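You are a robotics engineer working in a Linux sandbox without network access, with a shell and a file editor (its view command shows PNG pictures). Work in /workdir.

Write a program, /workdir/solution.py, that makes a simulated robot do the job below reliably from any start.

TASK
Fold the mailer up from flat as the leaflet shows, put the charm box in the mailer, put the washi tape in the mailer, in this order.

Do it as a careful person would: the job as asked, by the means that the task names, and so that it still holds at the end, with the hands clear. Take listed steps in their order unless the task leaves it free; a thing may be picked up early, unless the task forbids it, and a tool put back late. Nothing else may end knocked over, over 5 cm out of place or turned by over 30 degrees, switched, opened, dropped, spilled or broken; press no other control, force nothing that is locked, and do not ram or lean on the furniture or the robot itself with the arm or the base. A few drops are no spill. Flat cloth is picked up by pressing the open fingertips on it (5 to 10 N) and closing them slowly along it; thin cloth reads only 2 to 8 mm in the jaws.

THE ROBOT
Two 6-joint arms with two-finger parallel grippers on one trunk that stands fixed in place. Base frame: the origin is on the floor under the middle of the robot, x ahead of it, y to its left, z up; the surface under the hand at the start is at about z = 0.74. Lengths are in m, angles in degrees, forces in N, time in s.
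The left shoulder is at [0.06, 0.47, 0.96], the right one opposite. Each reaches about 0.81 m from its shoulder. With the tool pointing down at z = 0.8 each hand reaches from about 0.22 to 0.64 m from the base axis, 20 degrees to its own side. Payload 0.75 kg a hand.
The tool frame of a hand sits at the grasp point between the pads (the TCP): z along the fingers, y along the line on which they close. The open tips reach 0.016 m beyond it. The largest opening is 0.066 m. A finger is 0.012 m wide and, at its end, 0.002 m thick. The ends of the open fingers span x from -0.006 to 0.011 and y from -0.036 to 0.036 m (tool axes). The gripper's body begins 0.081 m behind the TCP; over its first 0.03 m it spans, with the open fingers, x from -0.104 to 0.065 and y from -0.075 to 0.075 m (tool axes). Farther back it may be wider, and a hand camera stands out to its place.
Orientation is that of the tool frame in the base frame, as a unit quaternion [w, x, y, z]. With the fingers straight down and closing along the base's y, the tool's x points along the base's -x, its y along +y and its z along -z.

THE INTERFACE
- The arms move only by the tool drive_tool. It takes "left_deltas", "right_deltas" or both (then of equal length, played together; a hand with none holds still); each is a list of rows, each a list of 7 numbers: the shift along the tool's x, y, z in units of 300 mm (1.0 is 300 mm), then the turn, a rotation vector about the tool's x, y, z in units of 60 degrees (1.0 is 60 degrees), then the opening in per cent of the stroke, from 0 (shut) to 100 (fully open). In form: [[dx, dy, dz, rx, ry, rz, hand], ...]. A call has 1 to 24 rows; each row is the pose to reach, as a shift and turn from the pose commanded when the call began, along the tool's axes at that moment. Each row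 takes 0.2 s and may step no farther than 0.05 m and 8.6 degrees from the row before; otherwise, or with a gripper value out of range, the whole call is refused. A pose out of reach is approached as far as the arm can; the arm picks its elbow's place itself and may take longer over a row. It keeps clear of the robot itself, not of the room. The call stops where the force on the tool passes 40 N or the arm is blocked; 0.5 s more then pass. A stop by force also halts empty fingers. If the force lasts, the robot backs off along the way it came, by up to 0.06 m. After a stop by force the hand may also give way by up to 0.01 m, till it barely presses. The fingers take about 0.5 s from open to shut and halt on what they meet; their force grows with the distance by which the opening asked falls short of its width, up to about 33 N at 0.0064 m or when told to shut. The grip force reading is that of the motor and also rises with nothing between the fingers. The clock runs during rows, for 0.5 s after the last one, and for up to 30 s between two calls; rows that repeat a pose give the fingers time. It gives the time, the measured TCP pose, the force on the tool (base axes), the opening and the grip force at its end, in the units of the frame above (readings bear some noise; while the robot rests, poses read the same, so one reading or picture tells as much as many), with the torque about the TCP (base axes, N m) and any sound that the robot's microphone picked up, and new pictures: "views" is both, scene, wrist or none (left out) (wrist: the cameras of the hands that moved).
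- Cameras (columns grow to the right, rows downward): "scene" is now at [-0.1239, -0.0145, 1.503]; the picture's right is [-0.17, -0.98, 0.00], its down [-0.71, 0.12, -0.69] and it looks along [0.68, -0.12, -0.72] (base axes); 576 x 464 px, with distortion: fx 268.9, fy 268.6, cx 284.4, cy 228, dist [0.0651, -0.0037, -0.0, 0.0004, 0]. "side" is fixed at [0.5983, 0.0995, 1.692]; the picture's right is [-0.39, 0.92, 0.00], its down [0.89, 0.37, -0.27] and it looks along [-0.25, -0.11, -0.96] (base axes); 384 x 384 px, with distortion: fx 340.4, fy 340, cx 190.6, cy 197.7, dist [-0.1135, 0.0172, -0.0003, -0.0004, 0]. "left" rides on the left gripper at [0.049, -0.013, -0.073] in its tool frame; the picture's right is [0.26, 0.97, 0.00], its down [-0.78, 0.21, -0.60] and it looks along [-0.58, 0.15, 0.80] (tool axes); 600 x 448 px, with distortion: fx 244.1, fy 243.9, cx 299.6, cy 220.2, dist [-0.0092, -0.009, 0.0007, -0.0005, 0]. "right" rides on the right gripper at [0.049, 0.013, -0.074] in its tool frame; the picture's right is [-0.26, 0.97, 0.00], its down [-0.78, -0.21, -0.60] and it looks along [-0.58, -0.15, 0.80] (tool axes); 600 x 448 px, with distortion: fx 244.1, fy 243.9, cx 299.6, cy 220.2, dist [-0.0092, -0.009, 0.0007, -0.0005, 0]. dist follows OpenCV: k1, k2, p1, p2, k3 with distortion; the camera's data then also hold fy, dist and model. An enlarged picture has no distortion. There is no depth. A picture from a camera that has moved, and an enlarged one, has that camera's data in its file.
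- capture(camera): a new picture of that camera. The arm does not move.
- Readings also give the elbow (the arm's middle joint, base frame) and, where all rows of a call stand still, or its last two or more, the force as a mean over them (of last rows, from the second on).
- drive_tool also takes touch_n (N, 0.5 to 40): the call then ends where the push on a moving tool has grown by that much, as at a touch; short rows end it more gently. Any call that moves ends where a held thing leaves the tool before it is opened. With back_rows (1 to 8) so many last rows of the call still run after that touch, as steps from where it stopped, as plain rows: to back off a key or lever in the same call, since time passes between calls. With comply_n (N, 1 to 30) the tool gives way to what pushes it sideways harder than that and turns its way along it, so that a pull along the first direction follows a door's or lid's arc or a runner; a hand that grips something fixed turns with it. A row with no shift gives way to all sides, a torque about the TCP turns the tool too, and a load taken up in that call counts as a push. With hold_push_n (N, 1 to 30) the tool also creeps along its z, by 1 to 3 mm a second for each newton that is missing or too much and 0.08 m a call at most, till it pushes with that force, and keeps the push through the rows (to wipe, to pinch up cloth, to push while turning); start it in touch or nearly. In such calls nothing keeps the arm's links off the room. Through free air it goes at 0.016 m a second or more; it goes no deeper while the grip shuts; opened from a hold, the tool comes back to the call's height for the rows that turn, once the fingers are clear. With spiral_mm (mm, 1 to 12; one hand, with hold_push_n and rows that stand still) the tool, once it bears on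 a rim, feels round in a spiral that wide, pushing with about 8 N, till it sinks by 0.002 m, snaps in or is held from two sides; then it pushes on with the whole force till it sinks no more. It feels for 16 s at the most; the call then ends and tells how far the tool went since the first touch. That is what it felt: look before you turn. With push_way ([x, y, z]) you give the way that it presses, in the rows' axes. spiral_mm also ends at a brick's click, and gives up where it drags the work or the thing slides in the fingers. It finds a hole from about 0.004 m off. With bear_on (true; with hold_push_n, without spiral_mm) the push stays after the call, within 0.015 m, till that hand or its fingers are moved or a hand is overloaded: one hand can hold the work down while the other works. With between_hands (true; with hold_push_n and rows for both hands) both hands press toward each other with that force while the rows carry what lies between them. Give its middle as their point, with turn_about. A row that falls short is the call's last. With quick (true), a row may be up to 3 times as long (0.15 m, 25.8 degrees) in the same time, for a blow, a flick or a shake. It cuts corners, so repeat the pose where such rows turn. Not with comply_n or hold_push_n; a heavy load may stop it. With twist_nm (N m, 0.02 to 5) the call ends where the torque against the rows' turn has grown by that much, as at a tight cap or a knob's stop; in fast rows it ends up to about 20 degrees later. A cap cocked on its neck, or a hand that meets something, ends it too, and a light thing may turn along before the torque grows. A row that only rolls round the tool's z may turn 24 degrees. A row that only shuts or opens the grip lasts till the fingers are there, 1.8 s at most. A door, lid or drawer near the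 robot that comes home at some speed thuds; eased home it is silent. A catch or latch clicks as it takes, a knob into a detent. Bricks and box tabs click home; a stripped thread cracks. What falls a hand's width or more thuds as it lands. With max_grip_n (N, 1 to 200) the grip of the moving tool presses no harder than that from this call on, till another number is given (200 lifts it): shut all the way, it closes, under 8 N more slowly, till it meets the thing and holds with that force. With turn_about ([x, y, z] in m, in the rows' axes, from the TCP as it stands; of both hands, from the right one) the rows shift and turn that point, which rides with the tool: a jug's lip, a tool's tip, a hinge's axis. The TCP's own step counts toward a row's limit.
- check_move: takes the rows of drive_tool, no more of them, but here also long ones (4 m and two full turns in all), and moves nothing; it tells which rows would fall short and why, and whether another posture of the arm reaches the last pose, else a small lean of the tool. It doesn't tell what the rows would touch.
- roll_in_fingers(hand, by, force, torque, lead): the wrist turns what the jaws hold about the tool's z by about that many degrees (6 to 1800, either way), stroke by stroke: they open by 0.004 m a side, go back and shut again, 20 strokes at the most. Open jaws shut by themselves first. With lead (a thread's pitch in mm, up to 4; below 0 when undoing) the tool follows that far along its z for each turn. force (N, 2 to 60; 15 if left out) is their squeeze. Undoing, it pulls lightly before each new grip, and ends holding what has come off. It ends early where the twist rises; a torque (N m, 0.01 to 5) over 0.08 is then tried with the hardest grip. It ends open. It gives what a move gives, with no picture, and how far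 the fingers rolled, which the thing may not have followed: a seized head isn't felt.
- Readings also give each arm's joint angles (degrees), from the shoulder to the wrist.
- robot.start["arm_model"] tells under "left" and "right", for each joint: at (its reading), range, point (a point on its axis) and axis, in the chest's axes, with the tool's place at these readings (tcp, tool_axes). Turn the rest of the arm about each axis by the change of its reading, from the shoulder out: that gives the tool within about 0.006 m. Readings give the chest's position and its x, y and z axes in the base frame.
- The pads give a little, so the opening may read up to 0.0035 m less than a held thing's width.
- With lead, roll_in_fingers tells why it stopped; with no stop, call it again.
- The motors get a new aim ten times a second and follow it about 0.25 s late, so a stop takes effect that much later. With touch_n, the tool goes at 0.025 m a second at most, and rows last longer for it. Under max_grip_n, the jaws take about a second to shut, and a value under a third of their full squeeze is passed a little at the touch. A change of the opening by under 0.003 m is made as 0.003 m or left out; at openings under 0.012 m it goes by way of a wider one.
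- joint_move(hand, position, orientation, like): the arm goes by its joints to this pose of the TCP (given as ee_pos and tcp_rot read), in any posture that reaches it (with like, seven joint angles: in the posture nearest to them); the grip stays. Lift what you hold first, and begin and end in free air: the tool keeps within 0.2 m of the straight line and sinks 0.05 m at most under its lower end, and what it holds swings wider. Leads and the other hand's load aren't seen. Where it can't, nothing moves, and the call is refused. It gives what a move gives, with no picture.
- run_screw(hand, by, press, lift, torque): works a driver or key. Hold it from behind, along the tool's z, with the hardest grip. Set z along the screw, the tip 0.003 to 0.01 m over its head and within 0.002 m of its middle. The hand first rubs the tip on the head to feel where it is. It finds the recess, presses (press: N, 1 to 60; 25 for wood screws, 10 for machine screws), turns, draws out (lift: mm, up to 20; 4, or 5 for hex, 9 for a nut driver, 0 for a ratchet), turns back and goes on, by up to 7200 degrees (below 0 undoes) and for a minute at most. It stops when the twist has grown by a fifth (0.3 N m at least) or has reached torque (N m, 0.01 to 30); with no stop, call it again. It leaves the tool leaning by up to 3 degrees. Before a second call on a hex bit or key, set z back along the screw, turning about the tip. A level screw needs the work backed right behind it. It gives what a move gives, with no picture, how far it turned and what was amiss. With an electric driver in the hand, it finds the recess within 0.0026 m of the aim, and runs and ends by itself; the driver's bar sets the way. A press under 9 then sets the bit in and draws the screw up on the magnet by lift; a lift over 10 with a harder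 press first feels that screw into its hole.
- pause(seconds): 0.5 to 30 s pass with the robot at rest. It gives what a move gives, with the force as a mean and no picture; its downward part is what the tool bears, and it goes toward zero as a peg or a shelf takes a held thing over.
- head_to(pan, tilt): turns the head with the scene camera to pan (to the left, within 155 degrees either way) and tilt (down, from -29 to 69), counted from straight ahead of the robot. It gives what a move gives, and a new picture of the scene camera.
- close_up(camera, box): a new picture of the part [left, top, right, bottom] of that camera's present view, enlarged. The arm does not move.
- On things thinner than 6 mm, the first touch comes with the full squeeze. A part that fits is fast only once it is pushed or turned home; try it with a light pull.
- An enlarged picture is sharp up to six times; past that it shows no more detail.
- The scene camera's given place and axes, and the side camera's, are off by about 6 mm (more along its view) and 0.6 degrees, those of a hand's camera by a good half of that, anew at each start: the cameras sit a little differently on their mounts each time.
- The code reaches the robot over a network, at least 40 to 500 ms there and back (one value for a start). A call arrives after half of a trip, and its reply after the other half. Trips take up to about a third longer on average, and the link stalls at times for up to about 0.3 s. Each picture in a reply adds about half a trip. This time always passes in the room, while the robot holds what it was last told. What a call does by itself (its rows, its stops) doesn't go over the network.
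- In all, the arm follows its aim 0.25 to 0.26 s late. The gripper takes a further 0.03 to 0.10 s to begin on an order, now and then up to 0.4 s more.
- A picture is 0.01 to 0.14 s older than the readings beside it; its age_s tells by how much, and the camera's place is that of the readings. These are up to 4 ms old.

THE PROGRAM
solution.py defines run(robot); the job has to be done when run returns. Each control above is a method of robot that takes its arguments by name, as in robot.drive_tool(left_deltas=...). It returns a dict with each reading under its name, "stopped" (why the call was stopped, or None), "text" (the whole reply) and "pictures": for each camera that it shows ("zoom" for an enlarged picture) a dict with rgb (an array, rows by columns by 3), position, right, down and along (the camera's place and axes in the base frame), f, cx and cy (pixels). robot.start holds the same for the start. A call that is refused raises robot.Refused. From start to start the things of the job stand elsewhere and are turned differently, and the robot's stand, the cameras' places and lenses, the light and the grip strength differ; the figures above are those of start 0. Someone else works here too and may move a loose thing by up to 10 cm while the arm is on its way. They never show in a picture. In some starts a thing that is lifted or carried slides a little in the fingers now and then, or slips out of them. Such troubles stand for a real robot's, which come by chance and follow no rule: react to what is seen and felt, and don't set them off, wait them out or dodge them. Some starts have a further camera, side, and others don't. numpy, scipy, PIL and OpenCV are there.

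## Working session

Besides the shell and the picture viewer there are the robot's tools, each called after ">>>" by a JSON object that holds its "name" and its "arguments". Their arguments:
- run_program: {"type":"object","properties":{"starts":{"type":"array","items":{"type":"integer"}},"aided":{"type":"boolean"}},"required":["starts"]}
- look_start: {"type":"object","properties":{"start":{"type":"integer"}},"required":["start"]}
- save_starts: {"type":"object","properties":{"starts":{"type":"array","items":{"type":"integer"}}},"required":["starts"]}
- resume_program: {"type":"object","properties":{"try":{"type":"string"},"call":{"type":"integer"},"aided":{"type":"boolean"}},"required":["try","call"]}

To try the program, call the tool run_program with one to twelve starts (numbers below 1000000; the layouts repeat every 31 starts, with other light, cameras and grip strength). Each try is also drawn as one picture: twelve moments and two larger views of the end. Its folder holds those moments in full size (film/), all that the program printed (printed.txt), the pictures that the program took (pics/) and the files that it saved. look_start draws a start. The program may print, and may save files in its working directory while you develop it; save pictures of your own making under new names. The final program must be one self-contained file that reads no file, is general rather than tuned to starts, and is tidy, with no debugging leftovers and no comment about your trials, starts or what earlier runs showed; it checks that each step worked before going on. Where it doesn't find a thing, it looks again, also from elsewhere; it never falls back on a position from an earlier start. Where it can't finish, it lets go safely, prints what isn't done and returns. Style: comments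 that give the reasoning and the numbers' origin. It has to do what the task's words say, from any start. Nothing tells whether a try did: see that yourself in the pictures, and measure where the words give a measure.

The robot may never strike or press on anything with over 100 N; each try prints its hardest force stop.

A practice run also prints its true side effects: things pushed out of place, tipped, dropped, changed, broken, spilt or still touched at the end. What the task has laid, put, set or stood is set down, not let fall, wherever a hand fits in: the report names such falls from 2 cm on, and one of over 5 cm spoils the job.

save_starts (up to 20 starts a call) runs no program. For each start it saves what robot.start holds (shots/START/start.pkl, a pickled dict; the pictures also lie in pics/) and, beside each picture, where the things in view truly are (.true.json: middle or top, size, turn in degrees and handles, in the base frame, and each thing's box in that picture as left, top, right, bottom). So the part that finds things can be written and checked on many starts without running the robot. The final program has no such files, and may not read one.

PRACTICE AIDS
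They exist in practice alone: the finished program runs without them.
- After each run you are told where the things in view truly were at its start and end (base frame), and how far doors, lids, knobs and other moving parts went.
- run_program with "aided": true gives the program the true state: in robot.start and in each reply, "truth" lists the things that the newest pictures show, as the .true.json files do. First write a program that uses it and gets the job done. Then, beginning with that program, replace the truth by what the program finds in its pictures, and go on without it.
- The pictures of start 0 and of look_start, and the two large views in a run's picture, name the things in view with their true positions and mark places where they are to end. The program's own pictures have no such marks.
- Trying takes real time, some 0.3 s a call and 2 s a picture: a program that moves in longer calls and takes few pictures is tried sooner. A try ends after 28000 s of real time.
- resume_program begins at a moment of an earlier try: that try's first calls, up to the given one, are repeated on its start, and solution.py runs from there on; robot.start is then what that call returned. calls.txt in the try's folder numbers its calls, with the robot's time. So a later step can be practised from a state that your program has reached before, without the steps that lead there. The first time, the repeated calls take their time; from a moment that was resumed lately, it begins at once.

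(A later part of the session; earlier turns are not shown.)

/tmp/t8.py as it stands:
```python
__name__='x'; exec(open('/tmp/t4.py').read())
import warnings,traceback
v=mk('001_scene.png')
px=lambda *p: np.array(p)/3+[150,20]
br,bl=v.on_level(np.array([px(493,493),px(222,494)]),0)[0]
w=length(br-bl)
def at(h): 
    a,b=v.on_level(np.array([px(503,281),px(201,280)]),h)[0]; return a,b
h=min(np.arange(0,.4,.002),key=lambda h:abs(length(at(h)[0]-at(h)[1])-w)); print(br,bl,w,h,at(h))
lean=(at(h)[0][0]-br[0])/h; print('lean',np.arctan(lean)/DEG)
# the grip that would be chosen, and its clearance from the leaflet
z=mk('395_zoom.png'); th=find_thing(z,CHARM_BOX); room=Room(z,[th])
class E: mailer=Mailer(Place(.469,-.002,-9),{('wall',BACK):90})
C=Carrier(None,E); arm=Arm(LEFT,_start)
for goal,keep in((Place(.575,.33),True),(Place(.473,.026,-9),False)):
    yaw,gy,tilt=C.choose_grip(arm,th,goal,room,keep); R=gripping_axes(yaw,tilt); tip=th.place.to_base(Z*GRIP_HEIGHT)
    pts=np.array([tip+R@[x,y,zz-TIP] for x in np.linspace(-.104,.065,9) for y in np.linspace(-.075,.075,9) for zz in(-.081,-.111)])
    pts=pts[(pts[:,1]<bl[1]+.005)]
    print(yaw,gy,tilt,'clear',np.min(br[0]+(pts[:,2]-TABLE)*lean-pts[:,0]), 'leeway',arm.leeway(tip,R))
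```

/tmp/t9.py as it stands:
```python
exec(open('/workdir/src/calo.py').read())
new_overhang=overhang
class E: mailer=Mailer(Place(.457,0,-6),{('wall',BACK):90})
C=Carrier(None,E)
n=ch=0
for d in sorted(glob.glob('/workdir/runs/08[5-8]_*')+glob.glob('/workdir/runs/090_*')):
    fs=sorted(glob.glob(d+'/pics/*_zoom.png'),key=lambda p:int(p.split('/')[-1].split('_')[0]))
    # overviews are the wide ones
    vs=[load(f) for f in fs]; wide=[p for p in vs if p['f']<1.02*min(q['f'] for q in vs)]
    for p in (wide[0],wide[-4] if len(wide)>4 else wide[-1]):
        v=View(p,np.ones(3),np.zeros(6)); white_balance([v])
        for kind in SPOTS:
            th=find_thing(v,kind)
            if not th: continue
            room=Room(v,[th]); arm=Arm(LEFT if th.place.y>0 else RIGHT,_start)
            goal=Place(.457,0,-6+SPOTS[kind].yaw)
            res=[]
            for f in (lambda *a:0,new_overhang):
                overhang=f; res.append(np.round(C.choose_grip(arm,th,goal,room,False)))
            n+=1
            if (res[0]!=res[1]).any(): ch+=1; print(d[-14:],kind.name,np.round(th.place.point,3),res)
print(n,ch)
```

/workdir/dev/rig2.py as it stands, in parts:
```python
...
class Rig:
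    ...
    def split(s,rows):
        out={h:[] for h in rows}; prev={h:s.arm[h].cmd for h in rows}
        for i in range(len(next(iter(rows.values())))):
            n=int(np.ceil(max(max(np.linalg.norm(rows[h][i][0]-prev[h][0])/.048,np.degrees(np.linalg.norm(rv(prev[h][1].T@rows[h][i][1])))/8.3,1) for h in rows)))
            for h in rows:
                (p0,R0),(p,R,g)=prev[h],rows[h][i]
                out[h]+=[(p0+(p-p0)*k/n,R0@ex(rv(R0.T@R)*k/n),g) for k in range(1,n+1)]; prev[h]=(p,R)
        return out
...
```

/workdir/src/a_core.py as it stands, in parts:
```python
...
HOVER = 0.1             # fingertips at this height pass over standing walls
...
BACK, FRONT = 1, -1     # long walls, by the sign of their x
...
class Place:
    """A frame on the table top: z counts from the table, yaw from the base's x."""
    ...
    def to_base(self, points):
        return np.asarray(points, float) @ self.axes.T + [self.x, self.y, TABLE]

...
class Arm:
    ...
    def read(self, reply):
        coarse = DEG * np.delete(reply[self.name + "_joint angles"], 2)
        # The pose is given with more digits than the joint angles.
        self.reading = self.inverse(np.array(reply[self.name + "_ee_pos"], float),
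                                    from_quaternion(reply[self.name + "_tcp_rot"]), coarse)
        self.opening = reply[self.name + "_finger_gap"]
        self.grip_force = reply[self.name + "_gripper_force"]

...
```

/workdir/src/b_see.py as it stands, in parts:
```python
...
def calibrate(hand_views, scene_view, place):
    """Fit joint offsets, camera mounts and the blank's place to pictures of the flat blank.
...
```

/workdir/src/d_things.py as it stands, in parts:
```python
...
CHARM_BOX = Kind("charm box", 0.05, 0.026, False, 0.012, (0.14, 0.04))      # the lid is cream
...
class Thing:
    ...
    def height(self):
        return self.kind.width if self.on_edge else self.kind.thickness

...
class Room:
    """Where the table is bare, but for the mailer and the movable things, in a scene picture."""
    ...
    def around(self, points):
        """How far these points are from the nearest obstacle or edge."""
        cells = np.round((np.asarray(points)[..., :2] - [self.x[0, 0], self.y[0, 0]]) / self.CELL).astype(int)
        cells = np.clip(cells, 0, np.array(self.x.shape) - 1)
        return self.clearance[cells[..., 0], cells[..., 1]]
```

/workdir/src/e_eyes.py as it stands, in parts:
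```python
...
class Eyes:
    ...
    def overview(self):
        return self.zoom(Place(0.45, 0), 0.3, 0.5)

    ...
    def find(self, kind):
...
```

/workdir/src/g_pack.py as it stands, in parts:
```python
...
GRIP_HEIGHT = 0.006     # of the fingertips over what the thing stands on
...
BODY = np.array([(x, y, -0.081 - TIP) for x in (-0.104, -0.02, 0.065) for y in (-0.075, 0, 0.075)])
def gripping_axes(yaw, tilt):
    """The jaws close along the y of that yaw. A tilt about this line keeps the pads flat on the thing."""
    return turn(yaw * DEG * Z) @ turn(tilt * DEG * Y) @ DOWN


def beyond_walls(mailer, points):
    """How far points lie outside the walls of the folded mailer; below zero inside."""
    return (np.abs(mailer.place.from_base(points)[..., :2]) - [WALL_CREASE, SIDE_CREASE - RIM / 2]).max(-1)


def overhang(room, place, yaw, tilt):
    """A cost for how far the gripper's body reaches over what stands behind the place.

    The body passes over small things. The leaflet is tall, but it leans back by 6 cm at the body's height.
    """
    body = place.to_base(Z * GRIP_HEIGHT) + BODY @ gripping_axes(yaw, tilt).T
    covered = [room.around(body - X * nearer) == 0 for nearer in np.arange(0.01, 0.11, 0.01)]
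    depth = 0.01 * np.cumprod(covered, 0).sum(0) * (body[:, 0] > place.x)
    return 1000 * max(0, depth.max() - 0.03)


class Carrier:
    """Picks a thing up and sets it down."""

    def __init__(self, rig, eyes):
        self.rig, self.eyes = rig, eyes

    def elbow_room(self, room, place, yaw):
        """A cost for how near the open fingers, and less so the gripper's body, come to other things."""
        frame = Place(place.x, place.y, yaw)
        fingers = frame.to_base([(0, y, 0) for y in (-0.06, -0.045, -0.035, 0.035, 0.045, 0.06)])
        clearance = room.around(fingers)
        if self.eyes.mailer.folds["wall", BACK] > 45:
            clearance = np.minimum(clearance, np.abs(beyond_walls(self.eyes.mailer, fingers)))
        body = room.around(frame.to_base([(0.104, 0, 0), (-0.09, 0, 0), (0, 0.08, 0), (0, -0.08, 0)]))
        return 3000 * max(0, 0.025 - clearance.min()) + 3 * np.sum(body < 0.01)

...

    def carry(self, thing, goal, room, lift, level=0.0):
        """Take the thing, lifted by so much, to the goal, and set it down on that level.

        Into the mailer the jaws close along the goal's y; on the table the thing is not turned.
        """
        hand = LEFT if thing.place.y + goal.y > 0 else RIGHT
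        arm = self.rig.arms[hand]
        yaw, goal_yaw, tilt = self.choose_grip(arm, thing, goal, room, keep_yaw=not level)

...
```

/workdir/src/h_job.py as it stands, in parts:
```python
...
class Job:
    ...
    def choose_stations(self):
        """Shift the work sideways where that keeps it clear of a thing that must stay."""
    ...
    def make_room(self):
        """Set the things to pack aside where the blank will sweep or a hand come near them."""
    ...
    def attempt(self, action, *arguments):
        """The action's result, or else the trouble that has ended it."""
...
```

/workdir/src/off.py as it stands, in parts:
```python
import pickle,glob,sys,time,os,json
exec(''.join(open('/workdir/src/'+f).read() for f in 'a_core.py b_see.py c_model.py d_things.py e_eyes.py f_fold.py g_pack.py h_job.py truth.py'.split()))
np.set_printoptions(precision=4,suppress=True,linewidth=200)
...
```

View /workdir/runs/091_start837366/film.png

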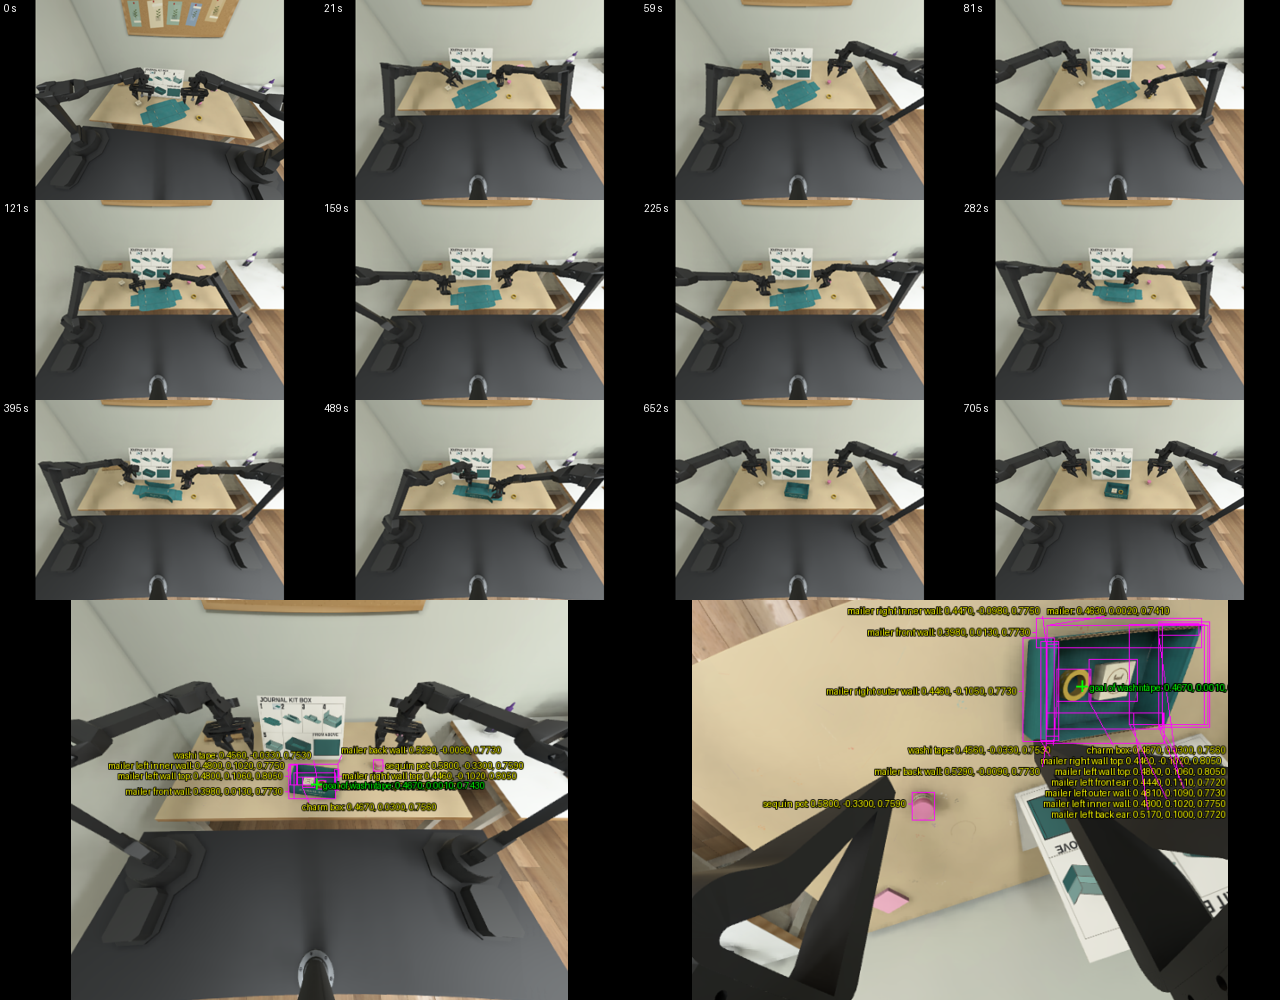

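```bash
cd /workdir/runs/091_start837366; cat printed.txt; wc -l calls.txt; ls pics | wc -l; ls pics | tr '\n' ' '
```

```text
fold_wall: stopped in row 8 (right hand): the force on the tool passed its limit at 40 N (the readings are from after the stop); the commanded pose is now the measured one
fold_wall: stopped in row 7 (right hand): the force on the tool passed its limit at 40 N (the readings are from after the stop); the commanded pose is now the measured one
The mailer is folded, and the charm box and the washi tape are in it.
334 calls.txt
338
000_left.json 000_left.png 000_right.json 000_right.png 000_scene.json 000_scene.png 000_side.json 000_side.png 001_scene.json 001_scene.png 003_zoom.json 003_zoom.png 004_zoom.json 004_zoom.png 005_left.json 005_left.png 005_right.json 005_right.png 006_left.json 006_left.png 006_right.json 006_right.png 008_left.json 008_left.png 008_right.json 008_right.png 009_left.json 009_left.png 009_right.json 009_right.png 011_left.json 011_left.png 011_right.json 011_right.png 012_left.json 012_left.png 012_right.json 012_right.png 014_left.json 014_left.png 014_right.json 014_right.png 015_left.json 015_left.png 015_right.json 015_right.png 017_left.json 017_left.png 017_right.json 017_right.png 018_left.json 018_left.png 018_right.json 018_right.png 019_left.json 019_left.png 019_right.json 019_right.png 021_left.json 021_left.png 021_right.json 021_right.png 024_zoom.json 024_zoom.png 025_zoom.json 025_zoom.png 027_zoom.json 027_zoom.png 028_zoom.json 028_zoom.png 030_zoom.json 030_zoom.png 031_zoom.json 031_zoom.png 033_zoom.json 033_zoom.png 035_zoom.json 035_zoom.png 036_zoom.json 036_zoom.png 037_zoom.json 037_zoom.png 039_left.json 039_left.png 041_left.json 041_left.png 052_zoom.json 052_zoom.png 053_zoom.json 053_zoom.png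 056_zoom.json 056_zoom.png 057_zoom.json 057_zoom.png 058_zoom.json 058_zoom.png 060_right.json 060_right.png 061_right.json 061_right.png 073_zoom.json 073_zoom.png 074_zoom.json 074_zoom.png 075_left.json 075_left.png 075_right.json 075_right.png 077_zoom.json 077_zoom.png 079_zoom.json 079_zoom.png 087_left.json 087_left.png 087_right.json 087_right.png 088_zoom.json 088_zoom.png 091_zoom.json 091_zoom.png 100_left.json 100_left.png 100_right.json 100_right.png 101_zoom.json 101_zoom.png 104_zoom.json 104_zoom.png 112_left.json 112_left.png 112_right.json 112_right.png 114_zoom.json 114_zoom.png 116_zoom.json 116_zoom.png 121_left.json 121_left.png 121_right.json 121_right.png 123_zoom.json 123_zoom.png 125_zoom.json 125_zoom.png 137_left.json 137_left.png 137_right.json 137_right.png 139_zoom.json 139_zoom.png 141_zoom.json 141_zoom.png 142_zoom.json 142_zoom.png 144_zoom.json 144_zoom.png 145_zoom.json 145_zoom.png 146_left.json 146_left.png 146_right.json 146_right.png 148_zoom.json 148_zoom.png 150_zoom.json 150_zoom.png 156_left.json 156_left.png 156_right.json 156_right.png 158_zoom.json 158_zoom.png 160_zoom.json 160_zoom.png 167_left.json 167_left.png 167_right.json 167_right.png 168_zoom.json 168_zoom.png 171_zoom.json 171_zoom.png 179_left.json 179_left.png 179_right.json 179_right.png 180_zoom.json 180_zoom.png 182_zoom.json 182_zoom.png 187_left.json 187_left.png 187_right.json 187_right.png 188_zoom.json 188_zoom.png 190_zoom.json 190_zoom.png 202_left.json 202_left.png 202_right.json 202_right.png 203_zoom.json 203_zoom.png 205_zoom.json 205_zoom.png 211_left.json 211_left.png 211_right.json 211_right.png 213_zoom.json 213_zoom.png 215_zoom.json 215_zoom.png 226_left.json 226_left.png 226_right.json 226_right.png 227_zoom.json 227_zoom.png 229_zoom.json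 229_zoom.png 230_zoom.json 230_zoom.png 232_zoom.json 232_zoom.png 233_zoom.json 233_zoom.png 234_left.json 234_left.png 234_right.json 234_right.png 236_zoom.json 236_zoom.png 238_zoom.json 238_zoom.png 247_left.json 247_left.png 247_right.json 247_right.png 248_zoom.json 248_zoom.png 250_zoom.json 250_zoom.png 259_left.json 259_left.png 259_right.json 259_right.png 260_zoom.json 260_zoom.png 262_zoom.json 262_zoom.png 271_left.json 271_left.png 271_right.json 271_right.png 272_zoom.json 272_zoom.png 275_zoom.json 275_zoom.png 283_left.json 283_left.png 283_right.json 283_right.png 284_zoom.json 284_zoom.png 287_zoom.json 287_zoom.png 293_left.json 293_left.png 293_right.json 293_right.png 294_zoom.json 294_zoom.png 296_zoom.json 296_zoom.png 315_left.json 315_left.png 315_right.json 315_right.png 317_zoom.json 317_zoom.png 319_zoom.json 319_zoom.png 325_left.json 325_left.png 325_right.json 325_right.png 326_zoom.json 326_zoom.png 329_zoom.json 329_zoom.png 340_left.json 340_left.png 340_right.json 340_right.png 341_zoom.json 341_zoom.png 344_zoom.json 344_zoom.png 345_zoom.json 345_zoom.png 346_zoom.json 346_zoom.png 347_zoom.json 347_zoom.png 349_left.json 349_left.png 350_left.json 350_left.png 355_zoom.json 355_zoom.png 360_zoom.json 360_zoom.png 361_zoom.json 361_zoom.png 362_zoom.json 362_zoom.png 364_zoom.json 364_zoom.png 365_zoom.json 365_zoom.png 366_zoom.json 366_zoom.png 367_zoom.json 367_zoom.png 369_right.json 369_right.png 370_right.json 370_right.png 376_zoom.json 376_zoom.png 381_zoom.json 381_zoom.png 382_zoom.json 382_zoom.png 383_zoom.json 383_zoom.png 
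```

```bash
cd /workdir/src
python3 - <<'E'
s=open('g_pack.py').read()
old=s[s.index('    def elbow_room('):s.index('    def carry(')]
new='''    def elbow_room(self, room, place, yaw, tilt):
        """A cost for how near the open fingers, and less so the gripper's body, come to other things."""
        frame = Place(place.x, place.y, yaw)
        fingers = frame.to_base([(0, y, 0) for y in (-0.06, -0.045, -0.035, 0.035, 0.045, 0.06)])
        clearance = room.around(fingers)
        if self.eyes.mailer.folds["wall", BACK] > 45:
            clearance = np.minimum(clearance, np.abs(beyond_walls(self.eyes.mailer, fingers)))
        body = room.around(frame.to_base([(0.104, 0, 0), (-0.09, 0, 0), (0, 0.08, 0), (0, -0.08, 0)]))
        return (3000 * max(0, 0.025 - clearance.min()) + 3 * np.sum(body < 0.01)
                + 1000 * max(0, overhang(room, place, yaw, tilt) - 0.03))

    def choose_grip(self, arm, thing, goal, room, keep_yaw):
        """The yaw of the jaws at the thing and at the goal, and their tilt."""
        def strain(place, yaw, tilt):
            leeway = min(arm.leeway(place.to_base(Z * z), gripping_axes(yaw, tilt)) for z in (GRIP_HEIGHT, HOVER))
            return 4 * max(0, 6 - leeway) + 0.03 * abs((yaw + 45 * arm.hand + 180) % 360 - 180)

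        spacing = 180 if thing.on_edge else 30 if thing.kind.is_round else 90
        options = []
        for yaw in thing.place.yaw + np.arange(0, 360, spacing):
            for tilt in range(-30, 31, 5):
                cost = self.elbow_room(room, thing.place, yaw, tilt) + strain(thing.place, yaw, tilt) + 0.5 * abs(tilt)
                if keep_yaw:
                    cost += self.elbow_room(room, goal, yaw, tilt)
                options += [(cost + strain(goal, goal_yaw, tilt), yaw, goal_yaw, tilt)
                            for goal_yaw in ((yaw,) if keep_yaw else (goal.yaw, goal.yaw + 180))]
        return min(options)[1:]

'''
s=s.replace(old,new)
old=s[s.index('def overhang('):s.index('class Carrier:')]
new='''def overhang(room, place, yaw, tilt):
    """How far the gripper's body reaches over what stands behind the place.

    Some 3 cm do no harm: it passes over small things, and the tall leaflet leans back by 6 cm at its height.
    """
    body = place.to_base(Z * GRIP_HEIGHT) + BODY @ gripping_axes(yaw, tilt).T
    covered = [room.around(body - X * nearer) == 0 for nearer in np.arange(0.01, 0.11, 0.01)]
    return 0.01 * (np.cumprod(covered, 0).sum(0) * (body[:, 0] > place.x)).max()


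'''
s=s.replace(old,new)
open('g_pack.py','w').write(s)
E
python3 -W ignore /tmp/t8.py; python3 -W ignore /tmp/t9.py
cat > x_leaf.py <<'E'


_job_run = run


def run(robot):
    job = Job(robot)
    job.eyes.calibrate()
    job.choose_stations()
    thing = job.eyes.find(CHARM_BOX)
    room = Room(job.eyes.overview(), [thing])
    spots = np.array([(x, 0.22) for x in np.arange(0.55, 0.68, 0.002)])
    spot = spots[np.argmax(room.around(spots) < 0.047)]
    print("to the leaflet's foot", spot)
    print(job.attempt(job.carrier.carry, thing, Place(*spot), room, 0.05))
    print("found", job.eyes.find(CHARM_BOX).place)
    _choose = job.carrier.choose_grip
    def choose(*a, **k):
        r = _choose(*a, **k); print("grip", r); return r
    job.carrier.choose_grip = choose
    job.make_room()
    print("after", job.eyes.find(CHARM_BOX).place, job.attempts)
E
./mk.sh a_core.py b_see.py c_model.py d_things.py e_eyes.py f_fold.py g_pack.py h_job.py x_leaf.py
```

```text
[ 0.647  -0.1425  0.74  ] [0.6448 0.2871 0.74  ] 0.42961604880682175 0.252 (array([ 0.8114, -0.1416,  0.992 ]), array([0.8142, 0.2873, 0.992 ]))
lean 33.11814652380678
-37.36056273158903 -37.36056273158903 -10 clear 0.011979854114445243 leeway 16.702847483922334
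-37.36056273158903 -9 -10 clear 0.011979854114445243 leeway 16.702847483922334
88_start310000 washi tape [ 0.488 -0.295] [array([118.,  84., -10.]), array([-62., 264.,  10.])]
75 1
```

>>> {"name": "run_program", "arguments": {"starts": [837366,8,13], "aided": true}}

```text
start 837366: the program ran to its end; ended at 122 s after 80 calls; force stops 0; side effects: none; picture: runs/092_start837366/film.png
truly, at the start (base frame, m): mailer middle [0.447, 0.005, 0.741], turned -62.0 degrees; charm box middle [0.508, 0.291, 0.753], turned 44.0 degrees; mailer inside top [0.451, 0.007, 0.743], turned -62.0 degrees; washi tape middle [0.404, -0.298, 0.75], turned 27.0 degrees; mailer left inner wall middle [0.349, 0.19, 0.741], turned to 0.0 degrees (shut 90.0, open 0.0); mailer left wall top middle [0.365, 0.159, 0.741], turned to 0.0 degrees (shut 90.0, open 0.0); mailer left outer wall middle [0.381, 0.129, 0.741], turned to 0.0 degrees (shut 90.0, open 0.0); mailer left front ear middle [0.298, 0.078, 0.741], turned to 0.0 degrees (shut 90.0, open 0.0); mailer right front ear middle [0.425, -0.159, 0.741], turned to 0.0 degrees (shut 90.0, open 0.0); mailer front wall middle [0.361, -0.041, 0.741], turned to 0.0 degrees (shut 90.0, open 0.0); mailer left back ear middle [0.469, 0.17, 0.741], turned to 0.0 degrees (shut 90.0, open 0.0); mailer right outer wall middle [0.513, -0.118, 0.741], turned to 0.0 degrees (shut 90.0, open 0.0); mailer right wall top middle [0.53, -0.149, 0.741], turned to 0.0 degrees (shut 90.0, open 0.0); mailer right inner wall middle [0.546, -0.179, 0.741], turned to 0.0 degrees (shut 90.0, open 0.0); mailer back wall middle [0.534, 0.051, 0.741], turned to 0.0 degrees (shut 90.0, open 0.0); mailer right back ear middle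 [0.596, -0.068, 0.741], turned to 0.0 degrees (shut 90.0, open 0.0)
truly, at the end (base frame, m): mailer middle [0.447, 0.005, 0.741], turned -62.0 degrees; charm box middle [0.572, 0.367, 0.753], turned 45.0 degrees; mailer inside top [0.451, 0.007, 0.743], turned -62.0 degrees; washi tape middle [0.403, -0.342, 0.75], turned 27.0 degrees; mailer left inner wall middle [0.349, 0.19, 0.741], turned to 0.0 degrees (shut 90.0, open 0.0); mailer left wall top middle [0.365, 0.159, 0.741], turned to 0.0 degrees (shut 90.0, open 0.0); mailer right front ear middle [0.425, -0.159, 0.741], turned to 0.0 degrees (shut 90.0, open 0.0); mailer left back ear middle [0.469, 0.17, 0.741], turned to 0.0 degrees (shut 90.0, open 0.0); mailer left outer wall middle [0.381, 0.129, 0.741], turned to 0.0 degrees (shut 90.0, open 0.0); mailer right inner wall middle [0.546, -0.179, 0.741], turned to 0.0 degrees (shut 90.0, open 0.0); mailer right wall top middle [0.53, -0.149, 0.741], turned to 0.0 degrees (shut 90.0, open 0.0); sequin pot middle [0.58, -0.33, 0.759], turned -90.0 degrees; mailer right outer wall middle [0.513, -0.118, 0.741], turned to 0.0 degrees (shut 90.0, open 0.0); mailer left front ear middle [0.298, 0.078, 0.741], turned to 0.0 degrees (shut 90.0, open 0.0); mailer front wall middle [0.361, -0.041, 0.741], turned to 0.0 degrees (shut 90.0, open 0.0); mailer back wall middle [0.534, 0.051, 0.741], turned to 0.0 degrees (shut 90.0, open 0.0)
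truly, parts that move: mailer left inner wall turns from 90 (shut) to 0 (open) degrees: 0 at the start, 0 to 0 on the way, 0 at the end; mailer left wall top turns from 90 (shut) to 0 (open) degrees: 0 at the start, 0 to 0 on the way, 0 at the end; mailer left outer wall turns from 90 (shut) to 0 (open) degrees: 0 at the start, 0 to 0 on the way, 0 at the end; mailer left front ear turns from 90 (shut) to 0 (open) degrees: 0 at the start, 0 to 0 on the way, 0 at the end; mailer right front ear turns from 90 (shut) to 0 (open) degrees: 0 at the start, 0 to 0 on the way, 0 at the end; mailer front wall turns from 90 (shut) to 0 (open) degrees: 0 at the start, 0 to 0 on the way, 0 at the end; mailer left back ear turns from 90 (shut) to 0 (open) degrees: 0 at the start, 0 to 0 on the way, 0 at the end; mailer right outer wall turns from 90 (shut) to 0 (open) degrees: 0 at the start, 0 to 0 on the way, 0 at the end
to the leaflet's foot [0.594 0.22 ]
None
found Place(x=np.float64(0.5944517962147361), y=np.float64(0.22070998493947083), yaw=-45.95492965855137)
grip (np.int64(-45), np.int64(-45), -15)
grip (np.float64(45.278874536821945), np.float64(45.278874536821945), 0)
after Place(x=np.float64(0.5728270963417365), y=np.float64(0.36734950872725436), yaw=-45.0) Counter({('set aside the charm box',): 1, ('set aside the washi tape',): 1})

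start 8: the program ran to its end; ended at 106 s after 66 calls; force stops 0; side effects: none; picture: runs/092_start8/film.png
truly, at the start (base frame, m): mailer middle [0.42, 0.023, 0.741], turned -121.0 degrees; charm box middle [0.496, 0.397, 0.753], turned 73.0 degrees; mailer inside top [0.424, 0.021, 0.743], turned -121.0 degrees; washi tape middle [0.586, -0.406, 0.75], turned -17.0 degrees; mailer right wall top middle [0.331, -0.127, 0.741], turned to 0.0 degrees (shut 90.0, open 0.0); mailer right inner wall middle [0.314, -0.157, 0.741], turned to 0.0 degrees (shut 90.0, open 0.0); mailer right outer wall middle [0.349, -0.098, 0.741], turned to 0.0 degrees (shut 90.0, open 0.0); mailer right front ear middle [0.268, -0.044, 0.741], turned to 0.0 degrees (shut 90.0, open 0.0); mailer right back ear middle [0.435, -0.142, 0.741], turned to 0.0 degrees (shut 90.0, open 0.0); mailer left front ear middle [0.406, 0.188, 0.741], turned to 0.0 degrees (shut 90.0, open 0.0); mailer front wall middle [0.336, 0.073, 0.741], turned to 0.0 degrees (shut 90.0, open 0.0); mailer back wall middle [0.505, -0.027, 0.741], turned to 0.0 degrees (shut 90.0, open 0.0); mailer left outer wall middle [0.492, 0.143, 0.741], turned to 0.0 degrees (shut 90.0, open 0.0); mailer left wall top middle [0.51, 0.173, 0.741], turned to 0.0 degrees (shut 90.0, open 0.0); mailer left inner wall middle [0.527, 0.203, 0.741], turned to 0.0 degrees (shut 90.0, open 0.0); sequin pot middle [0.53, -0.33, 0.759], turned -90.0 degrees
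truly, at the end (base frame, m): mailer middle [0.419, 0.024, 0.741], turned -120.0 degrees; charm box middle [0.58, 0.364, 0.753], turned 70.0 degrees; mailer inside top [0.423, 0.022, 0.743], turned -120.0 degrees; washi tape middle [0.586, -0.406, 0.75], turned -17.0 degrees; mailer left front ear middle [0.403, 0.189, 0.742], turned to 0.0 degrees (shut 90.0, open 0.0); sequin pot middle [0.53, -0.33, 0.759], turned -90.0 degrees; mailer right back ear middle [0.436, -0.141, 0.742], turned to 0.0 degrees (shut 90.0, open 0.0); mailer right inner wall middle [0.315, -0.157, 0.742], turned to -0.0 degrees (shut 90.0, open 0.0); mailer left wall top middle [0.507, 0.175, 0.742], turned to -0.0 degrees (shut 90.0, open 0.0); mailer left inner wall middle [0.524, 0.205, 0.742], turned to -0.0 degrees (shut 90.0, open 0.0); mailer left outer wall middle [0.489, 0.145, 0.742], turned to 0.0 degrees (shut 90.0, open 0.0); mailer right wall top middle [0.332, -0.128, 0.742], turned to -0.0 degrees (shut 90.0, open 0.0); mailer right outer wall middle [0.349, -0.098, 0.742], turned to 0.0 degrees (shut 90.0, open 0.0); mailer front wall middle [0.334, 0.073, 0.741], turned to -0.0 degrees (shut 90.0, open 0.0); mailer left back ear middle [0.571, 0.092, 0.742], turned to 0.0 degrees (shut 90.0, open 0.0); mailer right front ear middle [0.268, -0.045, 0.742], turned to 0.0 degrees (shut 90.0, open 0.0)
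truly, parts that move: mailer right wall top turns from 90 (shut) to 0 (open) degrees: 0 at the start, 0 to 0 on the way, -0 at the end; mailer right inner wall turns from 90 (shut) to 0 (open) degrees: 0 at the start, 0 to 0 on the way, -0 at the end; mailer right outer wall turns from 90 (shut) to 0 (open) degrees: 0 at the start, 0 to 0 on the way, 0 at the end; mailer right front ear turns from 90 (shut) to 0 (open) degrees: 0 at the start, 0 to 0 on the way, 0 at the end; mailer right back ear turns from 90 (shut) to 0 (open) degrees: 0 at the start, 0 to 0 on the way, 0 at the end; mailer left front ear turns from 90 (shut) to 0 (open) degrees: 0 at the start, 0 to 0 on the way, 0 at the end; mailer front wall turns from 90 (shut) to 0 (open) degrees: 0 at the start, 0 to 0 on the way, -0 at the end; mailer back wall turns from 90 (shut) to 0 (open) degrees: 0 at the start, 0 to 0.1 on the way, 0.1 at the end
to the leaflet's foot [0.61 0.22]
None
found Place(x=np.float64(0.6107261222513031), y=np.float64(0.21633466022280656), yaw=-17.864788975654115)
grip (np.float64(-17.864788975654115), np.float64(-17.864788975654115), -10)
after Place(x=np.float64(0.5774988885841011), y=np.float64(0.3683666017920074), yaw=-19.77464829275686) Counter({('set aside the charm box',): 1})

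start 13: the program ran to its end; ended at 75 s after 52 calls; force stops 0; side effects: none; picture: runs/092_start13/film.png
truly, at the start (base frame, m): mailer middle [0.424, -0.043, 0.741], turned 68.0 degrees; charm box middle [0.568, 0.291, 0.753], turned -97.0 degrees; mailer inside top [0.42, -0.042, 0.743], turned 68.0 degrees; washi tape middle [0.574, -0.233, 0.75], turned -2.0 degrees; mailer right back ear middle [0.386, 0.118, 0.741], turned to 0.0 degrees (shut 90.0, open 0.0); mailer left back ear middle [0.283, -0.131, 0.741], turned to 0.0 degrees (shut 90.0, open 0.0); mailer left outer wall middle [0.371, -0.173, 0.741], turned to 0.0 degrees (shut 90.0, open 0.0); mailer left wall top middle [0.358, -0.205, 0.741], turned to 0.0 degrees (shut 90.0, open 0.0); mailer back wall middle [0.333, -0.006, 0.741], turned to 0.0 degrees (shut 90.0, open 0.0); mailer left inner wall middle [0.345, -0.237, 0.741], turned to 0.0 degrees (shut 90.0, open 0.0); mailer right outer wall middle [0.477, 0.086, 0.741], turned to 0.0 degrees (shut 90.0, open 0.0); mailer right wall top middle [0.49, 0.118, 0.741], turned to 0.0 degrees (shut 90.0, open 0.0); mailer left front ear middle [0.462, -0.205, 0.741], turned to 0.0 degrees (shut 90.0, open 0.0); mailer right inner wall middle [0.503, 0.15, 0.741], turned to 0.0 degrees (shut 90.0, open 0.0); mailer front wall middle [0.515, -0.081, 0.741], turned to 0.0 degrees (shut 90.0, open 0.0); mailer right front ear middle [0.565, 0.045, 0.741], turned to 0.0 degrees (shut 90.0, open 0.0)
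truly, at the end (base frame, m): mailer middle [0.424, -0.043, 0.741], turned 68.0 degrees; charm box middle [0.627, 0.215, 0.753], turned -98.0 degrees; mailer inside top [0.42, -0.042, 0.743], turned 68.0 degrees; washi tape middle [0.574, -0.233, 0.75], turned -2.0 degrees; mailer left inner wall middle [0.345, -0.237, 0.741], turned to 0.0 degrees (shut 90.0, open 0.0); mailer left wall top middle [0.358, -0.205, 0.741], turned to 0.0 degrees (shut 90.0, open 0.0); mailer left front ear middle [0.462, -0.205, 0.741], turned to 0.0 degrees (shut 90.0, open 0.0); mailer left outer wall middle [0.371, -0.173, 0.741], turned to 0.0 degrees (shut 90.0, open 0.0); mailer right back ear middle [0.386, 0.118, 0.741], turned to 0.0 degrees (shut 90.0, open 0.0); mailer right inner wall middle [0.503, 0.15, 0.741], turned to 0.0 degrees (shut 90.0, open 0.0); mailer right wall top middle [0.49, 0.118, 0.741], turned to 0.0 degrees (shut 90.0, open 0.0); mailer left back ear middle [0.283, -0.131, 0.741], turned to 0.0 degrees (shut 90.0, open 0.0); sequin pot middle [0.58, -0.33, 0.759], turned -90.0 degrees; mailer right outer wall middle [0.477, 0.086, 0.741], turned to 0.0 degrees (shut 90.0, open 0.0); mailer front wall middle [0.515, -0.081, 0.741], turned to 0.0 degrees (shut 90.0, open 0.0); mailer back wall middle [0.333, -0.006, 0.741], turned to 0.0 degrees (shut 90.0, open 0.0)
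truly, parts that move: mailer right back ear turns from 90 (shut) to 0 (open) degrees: 0 at the start, 0 to 0 on the way, 0 at the end; mailer left back ear turns from 90 (shut) to 0 (open) degrees: 0 at the start, 0 to 0 on the way, 0 at the end; mailer left outer wall turns from 90 (shut) to 0 (open) degrees: 0 at the start, 0 to 0 on the way, 0 at the end; mailer left wall top turns from 90 (shut) to 0 (open) degrees: 0 at the start, 0 to 0 on the way, 0 at the end; mailer back wall turns from 90 (shut) to 0 (open) degrees: 0 at the start, 0 to 0 on the way, 0 at the end; mailer left inner wall turns from 90 (shut) to 0 (open) degrees: 0 at the start, 0 to 0 on the way, 0 at the end; mailer right outer wall turns from 90 (shut) to 0 (open) degrees: 0 at the start, 0 to 0 on the way, 0 at the end; mailer right wall top turns from 90 (shut) to 0 (open) degrees: 0 at the start, 0 to 0 on the way, 0 at the end
to the leaflet's foot [0.626 0.22 ]
None
found Place(x=np.float64(0.6282663065951858), y=np.float64(0.21967678779286445), yaw=-6.405633073037652)
after Place(x=np.float64(0.6294611596697504), y=np.float64(0.21931165022395072), yaw=-97.63943726841097) Counter()
```

```bash
cd /workdir/src; ./mk.sh a_core.py b_see.py c_model.py d_things.py e_eyes.py f_fold.py g_pack.py h_job.py; cp ../solution.py final_v4.py; awk 'length>120' ../solution.py | wc -l; python3 - <<'E'
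import glob
s=open('/workdir/solution.py').read(); print('\n\n\n\n' in s, len(s.splitlines()))
tried={int(d.split('_start')[1].split('_')[0]) for d in glob.glob('/workdir/runs/*_start*')}
c=[217039,282329,347616,413279,478753,544103,609517,674991,740527,95821,858467,991203]
print([(n%31,n in tried) for n in c])
E
python3 -m pyflakes ../solution.py 2>&1 | head; tail -15 ../solution.py
```

```text
0
False 1633
[(8, False), (12, False), (13, False), (18, False), (20, False), (22, False), (26, False), (28, False), (30, False), (0, False), (15, False), (9, False)]
python3.13: No module named pyflakes


def run(robot):
    job = Job(robot)
    steps = [("fold the mailer", job.fold)] + [(f"put the {kind.name} in", partial(job.pack, kind)) for kind in SPOTS]
    for number, (_, step) in enumerate(steps):
        try:
            step()
        except (GiveUp, Blocked, robot.Refused) as trouble:
            print(f"Stopped: {trouble}. Not done: {', '.join(name for name, _ in steps[number:])}.")
            with suppress(Blocked, robot.Refused):
                job.withdraw()
                job.eyes.raise_hands()
            return
    print("The mailer is folded, and the charm box and the washi tape are in it.")
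```

>>> {"name": "run_program", "arguments": {"starts": [217039,282329,347616,413279,478753,544103,609517,674991,740527,95821,858467,991203]}}

```text
start 217039: the program ran to its end; ended at 707 s after 332 calls; force stops 0; side effects: none; picture: runs/093_start217039/film.png
truly, at the start (base frame, m): mailer middle [0.42, 0.023, 0.741], turned -121.0 degrees; charm box middle [0.496, 0.397, 0.753], turned 73.0 degrees; mailer inside top [0.424, 0.021, 0.743], turned -121.0 degrees; washi tape middle [0.586, -0.406, 0.75], turned -17.0 degrees; mailer right inner wall middle [0.314, -0.157, 0.741], turned to 0.0 degrees (shut 90.0, open 0.0); mailer right wall top middle [0.331, -0.127, 0.741], turned to 0.0 degrees (shut 90.0, open 0.0); mailer right back ear middle [0.435, -0.142, 0.741], turned to 0.0 degrees (shut 90.0, open 0.0); mailer right outer wall middle [0.349, -0.098, 0.741], turned to 0.0 degrees (shut 90.0, open 0.0); mailer right front ear middle [0.268, -0.044, 0.741], turned to 0.0 degrees (shut 90.0, open 0.0); sequin pot middle [0.53, -0.33, 0.759], turned -90.0 degrees; mailer back wall middle [0.505, -0.027, 0.741], turned to 0.0 degrees (shut 90.0, open 0.0); mailer front wall middle [0.336, 0.073, 0.741], turned to 0.0 degrees (shut 90.0, open 0.0); mailer left front ear middle [0.406, 0.188, 0.741], turned to 0.0 degrees (shut 90.0, open 0.0); mailer left outer wall middle [0.492, 0.143, 0.741], turned to 0.0 degrees (shut 90.0, open 0.0); mailer left wall top middle [0.51, 0.173, 0.741], turned to 0.0 degrees (shut 90.0, open 0.0); leaflet middle [0.728, -0.035, 0.873], turned -91.0 degrees
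truly, at the end (base frame, m): mailer middle [0.46, -0.001, 0.741], turned -98.0 degrees; charm box middle [0.464, 0.026, 0.756], turned 81.0 degrees; mailer inside top [0.464, -0.002, 0.743], turned -98.0 degrees; washi tape middle [0.455, -0.044, 0.753], turned 19.0 degrees; mailer left wall top middle [0.475, 0.103, 0.805], turned to 80.0 degrees (shut 90.0, open 0.0); mailer right wall top middle [0.445, -0.105, 0.805], turned to 80.6 degrees (shut 90.0, open 0.0); mailer left front ear middle [0.438, 0.108, 0.772], turned to 89.6 degrees (shut 90.0, open 0.0); mailer left outer wall middle [0.475, 0.106, 0.773], turned to 89.6 degrees (shut 90.0, open 0.0); mailer right outer wall middle [0.445, -0.108, 0.773], turned to 89.6 degrees (shut 90.0, open 0.0); mailer left inner wall middle [0.474, 0.099, 0.775], turned to 99.3 degrees (shut 90.0, open 0.0); mailer right front ear middle [0.409, -0.1, 0.772], turned to 89.6 degrees (shut 90.0, open 0.0); mailer right inner wall middle [0.446, -0.101, 0.775], turned to 98.7 degrees (shut 90.0, open 0.0); mailer right back ear middle [0.482, -0.11, 0.772], turned to 89.6 degrees (shut 90.0, open 0.0); sequin pot middle [0.53, -0.33, 0.759], turned -90.0 degrees; mailer left back ear middle [0.511, 0.098, 0.772], turned to 89.6 degrees (shut 90.0, open 0.0); mailer front wall middle [0.394, 0.008, 0.773], turned to 89.9 degrees (shut 90.0, open 0.0)
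truly, parts that move: mailer right inner wall turns from 90 (shut) to 0 (open) degrees: 0 at the start, -0.1 to 109.8 on the way, 98.7 at the end; mailer right wall top turns from 90 (shut) to 0 (open) degrees: 0 at the start, 0 to 99 on the way, 80.6 at the end; mailer right back ear turns from 90 (shut) to 0 (open) degrees: 0 at the start, -76.6 to 172 on the way, 89.6 at the end; mailer right outer wall turns from 90 (shut) to 0 (open) degrees: 0 at the start, -0.1 to 90.3 on the way, 89.6 at the end; mailer right front ear turns from 90 (shut) to 0 (open) degrees: 0 at the start, -76.2 to 172 on the way, 89.6 at the end; mailer back wall turns from 90 (shut) to 0 (open) degrees: 0 at the start, 0 to 160.8 on the way, 89.2 at the end; mailer front wall turns from 90 (shut) to 0 (open) degrees: 0 at the start, -0.1 to 160.7 on the way, 89.9 at the end; mailer left front ear turns from 90 (shut) to 0 (open) degrees: 0 at the start, -76.2 to 172 on the way, 89.6 at the end
carry: the washi tape is not between the fingers
The mailer is folded, and the charm box and the washi tape are in it.

start 282329: the program ran to its end; ended at 640 s after 301 calls; force stops 0; side effects: none; picture: runs/093_start282329/film.png
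truly, at the start (base frame, m): mailer middle [0.502, -0.005, 0.741], turned -87.0 degrees; charm box middle [0.454, 0.301, 0.753], turned 13.0 degrees; mailer inside top [0.506, -0.005, 0.743], turned -87.0 degrees; washi tape middle [0.364, -0.311, 0.75], turned 78.0 degrees; mailer right front ear middle [0.413, -0.145, 0.741], turned to 0.0 degrees (shut 90.0, open 0.0); mailer front wall middle [0.404, -0.01, 0.741], turned to 0.0 degrees (shut 90.0, open 0.0); mailer left front ear middle [0.399, 0.124, 0.741], turned to 0.0 degrees (shut 90.0, open 0.0); mailer right outer wall middle [0.51, -0.145, 0.741], turned to 0.0 degrees (shut 90.0, open 0.0); mailer right wall top middle [0.511, -0.18, 0.741], turned to 0.0 degrees (shut 90.0, open 0.0); mailer right inner wall middle [0.513, -0.214, 0.741], turned to 0.0 degrees (shut 90.0, open 0.0); mailer left outer wall middle [0.495, 0.135, 0.741], turned to 0.0 degrees (shut 90.0, open 0.0); mailer left wall top middle [0.493, 0.169, 0.741], turned to 0.0 degrees (shut 90.0, open 0.0); mailer left inner wall middle [0.491, 0.204, 0.741], turned to 0.0 degrees (shut 90.0, open 0.0); mailer right back ear middle [0.606, -0.135, 0.741], turned to 0.0 degrees (shut 90.0, open 0.0); mailer back wall middle [0.6, 0.0, 0.741], turned to 0.0 degrees (shut 90.0, open 0.0); mailer left back ear middle [0.592, 0.135, 0.741], turned to 0.0 degrees (shut 90.0, open 0.0)
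truly, at the end (base frame, m): mailer middle [0.463, 0.006, 0.741], turned -97.0 degrees; charm box middle [0.468, 0.036, 0.756], turned 83.0 degrees; mailer inside top [0.467, 0.005, 0.743], turned -97.0 degrees; washi tape middle [0.456, -0.033, 0.753], turned 129.0 degrees; mailer left wall top middle [0.476, 0.11, 0.805], turned to 80.7 degrees (shut 90.0, open 0.0); mailer right wall top middle [0.451, -0.099, 0.805], turned to 80.4 degrees (shut 90.0, open 0.0); mailer left front ear middle [0.439, 0.114, 0.772], turned to 89.6 degrees (shut 90.0, open 0.0); mailer left outer wall middle [0.476, 0.114, 0.773], turned to 89.6 degrees (shut 90.0, open 0.0); mailer right outer wall middle [0.451, -0.102, 0.773], turned to 89.6 degrees (shut 90.0, open 0.0); mailer left inner wall middle [0.475, 0.107, 0.775], turned to 98.5 degrees (shut 90.0, open 0.0); mailer right inner wall middle [0.452, -0.095, 0.775], turned to 98.9 degrees (shut 90.0, open 0.0); mailer right back ear middle [0.488, -0.103, 0.772], turned to 89.6 degrees (shut 90.0, open 0.0); mailer left back ear middle [0.512, 0.106, 0.772], turned to 89.6 degrees (shut 90.0, open 0.0); sequin pot middle [0.58, -0.33, 0.759], turned -90.0 degrees; mailer front wall middle [0.398, 0.013, 0.773], turned to 90.4 degrees (shut 90.0, open 0.0); mailer back wall middle [0.53, -0.002, 0.773], turned to 89.2 degrees (shut 90.0, open 0.0)
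truly, parts that move: mailer right front ear turns from 90 (shut) to 0 (open) degrees: 0 at the start, -77.2 to 172 on the way, 89.6 at the end; mailer front wall turns from 90 (shut) to 0 (open) degrees: 0 at the start, -0.1 to 161 on the way, 90.4 at the end; mailer left front ear turns from 90 (shut) to 0 (open) degrees: 0 at the start, -77.2 to 172 on the way, 89.6 at the end; mailer right outer wall turns from 90 (shut) to 0 (open) degrees: 0 at the start, -0.1 to 90.3 on the way, 89.6 at the end; mailer right wall top turns from 90 (shut) to 0 (open) degrees: 0 at the start, 0 to 98.8 on the way, 80.4 at the end; mailer right inner wall turns from 90 (shut) to 0 (open) degrees: 0 at the start, 0 to 108.4 on the way, 98.9 at the end; mailer left outer wall turns from 90 (shut) to 0 (open) degrees: 0 at the start, -2.3 to 90.2 on the way, 89.6 at the end; mailer left wall top turns from 90 (shut) to 0 (open) degrees: 0 at the start, 0 to 98.2 on the way, 80.7 at the end
The mailer is folded, and the charm box and the washi tape are in it.

start 347616: the program ran to its end; ended at 732 s after 322 calls; force stops 2, the hardest at 40 N; side effects: none; picture: runs/093_start347616/film.png
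truly, at the start (base frame, m): mailer middle [0.424, -0.043, 0.741], turned 68.0 degrees; charm box middle [0.568, 0.291, 0.753], turned -97.0 degrees; mailer inside top [0.42, -0.042, 0.743], turned 68.0 degrees; washi tape middle [0.574, -0.233, 0.75], turned -2.0 degrees; mailer left back ear middle [0.284, -0.131, 0.741], turned to 0.0 degrees (shut 90.0, open 0.0); mailer left outer wall middle [0.371, -0.173, 0.741], turned to 0.0 degrees (shut 90.0, open 0.0); mailer left wall top middle [0.358, -0.205, 0.741], turned to 0.0 degrees (shut 90.0, open 0.0); mailer back wall middle [0.333, -0.006, 0.741], turned to 0.0 degrees (shut 90.0, open 0.0); mailer left inner wall middle [0.345, -0.237, 0.741], turned to 0.0 degrees (shut 90.0, open 0.0); mailer left front ear middle [0.463, -0.205, 0.741], turned to 0.0 degrees (shut 90.0, open 0.0); mailer front wall middle [0.515, -0.08, 0.741], turned to 0.0 degrees (shut 90.0, open 0.0); mailer right back ear middle [0.386, 0.118, 0.741], turned to 0.0 degrees (shut 90.0, open 0.0); mailer right outer wall middle [0.477, 0.086, 0.741], turned to 0.0 degrees (shut 90.0, open 0.0); mailer right wall top middle [0.49, 0.119, 0.741], turned to 0.0 degrees (shut 90.0, open 0.0); mailer right front ear middle [0.565, 0.045, 0.741], turned to 0.0 degrees (shut 90.0, open 0.0); sequin pot middle [0.58, -0.33, 0.759], turned -90.0 degrees
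truly, at the end (base frame, m): mailer middle [0.465, -0.001, 0.741], turned 82.0 degrees; charm box middle [0.466, 0.026, 0.756], turned -98.0 degrees; mailer inside top [0.461, -0.001, 0.743], turned 82.0 degrees; washi tape middle [0.457, -0.041, 0.753], turned 36.0 degrees; mailer left wall top middle [0.451, -0.106, 0.805], turned to 80.6 degrees (shut 90.0, open 0.0); mailer right wall top middle [0.479, 0.103, 0.805], turned to 80.3 degrees (shut 90.0, open 0.0); mailer left outer wall middle [0.45, -0.109, 0.773], turned to 89.6 degrees (shut 90.0, open 0.0); mailer right back ear middle [0.443, 0.108, 0.772], turned to 89.6 degrees (shut 90.0, open 0.0); mailer left back ear middle [0.415, -0.101, 0.772], turned to 89.6 degrees (shut 90.0, open 0.0); mailer left inner wall middle [0.451, -0.102, 0.775], turned to 98.7 degrees (shut 90.0, open 0.0); mailer right outer wall middle [0.48, 0.106, 0.773], turned to 89.6 degrees (shut 90.0, open 0.0); mailer left front ear middle [0.487, -0.11, 0.772], turned to 89.6 degrees (shut 90.0, open 0.0); mailer right inner wall middle [0.479, 0.099, 0.775], turned to 99.0 degrees (shut 90.0, open 0.0); mailer right front ear middle [0.516, 0.098, 0.772], turned to 89.6 degrees (shut 90.0, open 0.0); sequin pot middle [0.58, -0.33, 0.759], turned -90.0 degrees; mailer back wall middle [0.399, 0.008, 0.773], turned to 90.3 degrees (shut 90.0, open 0.0)
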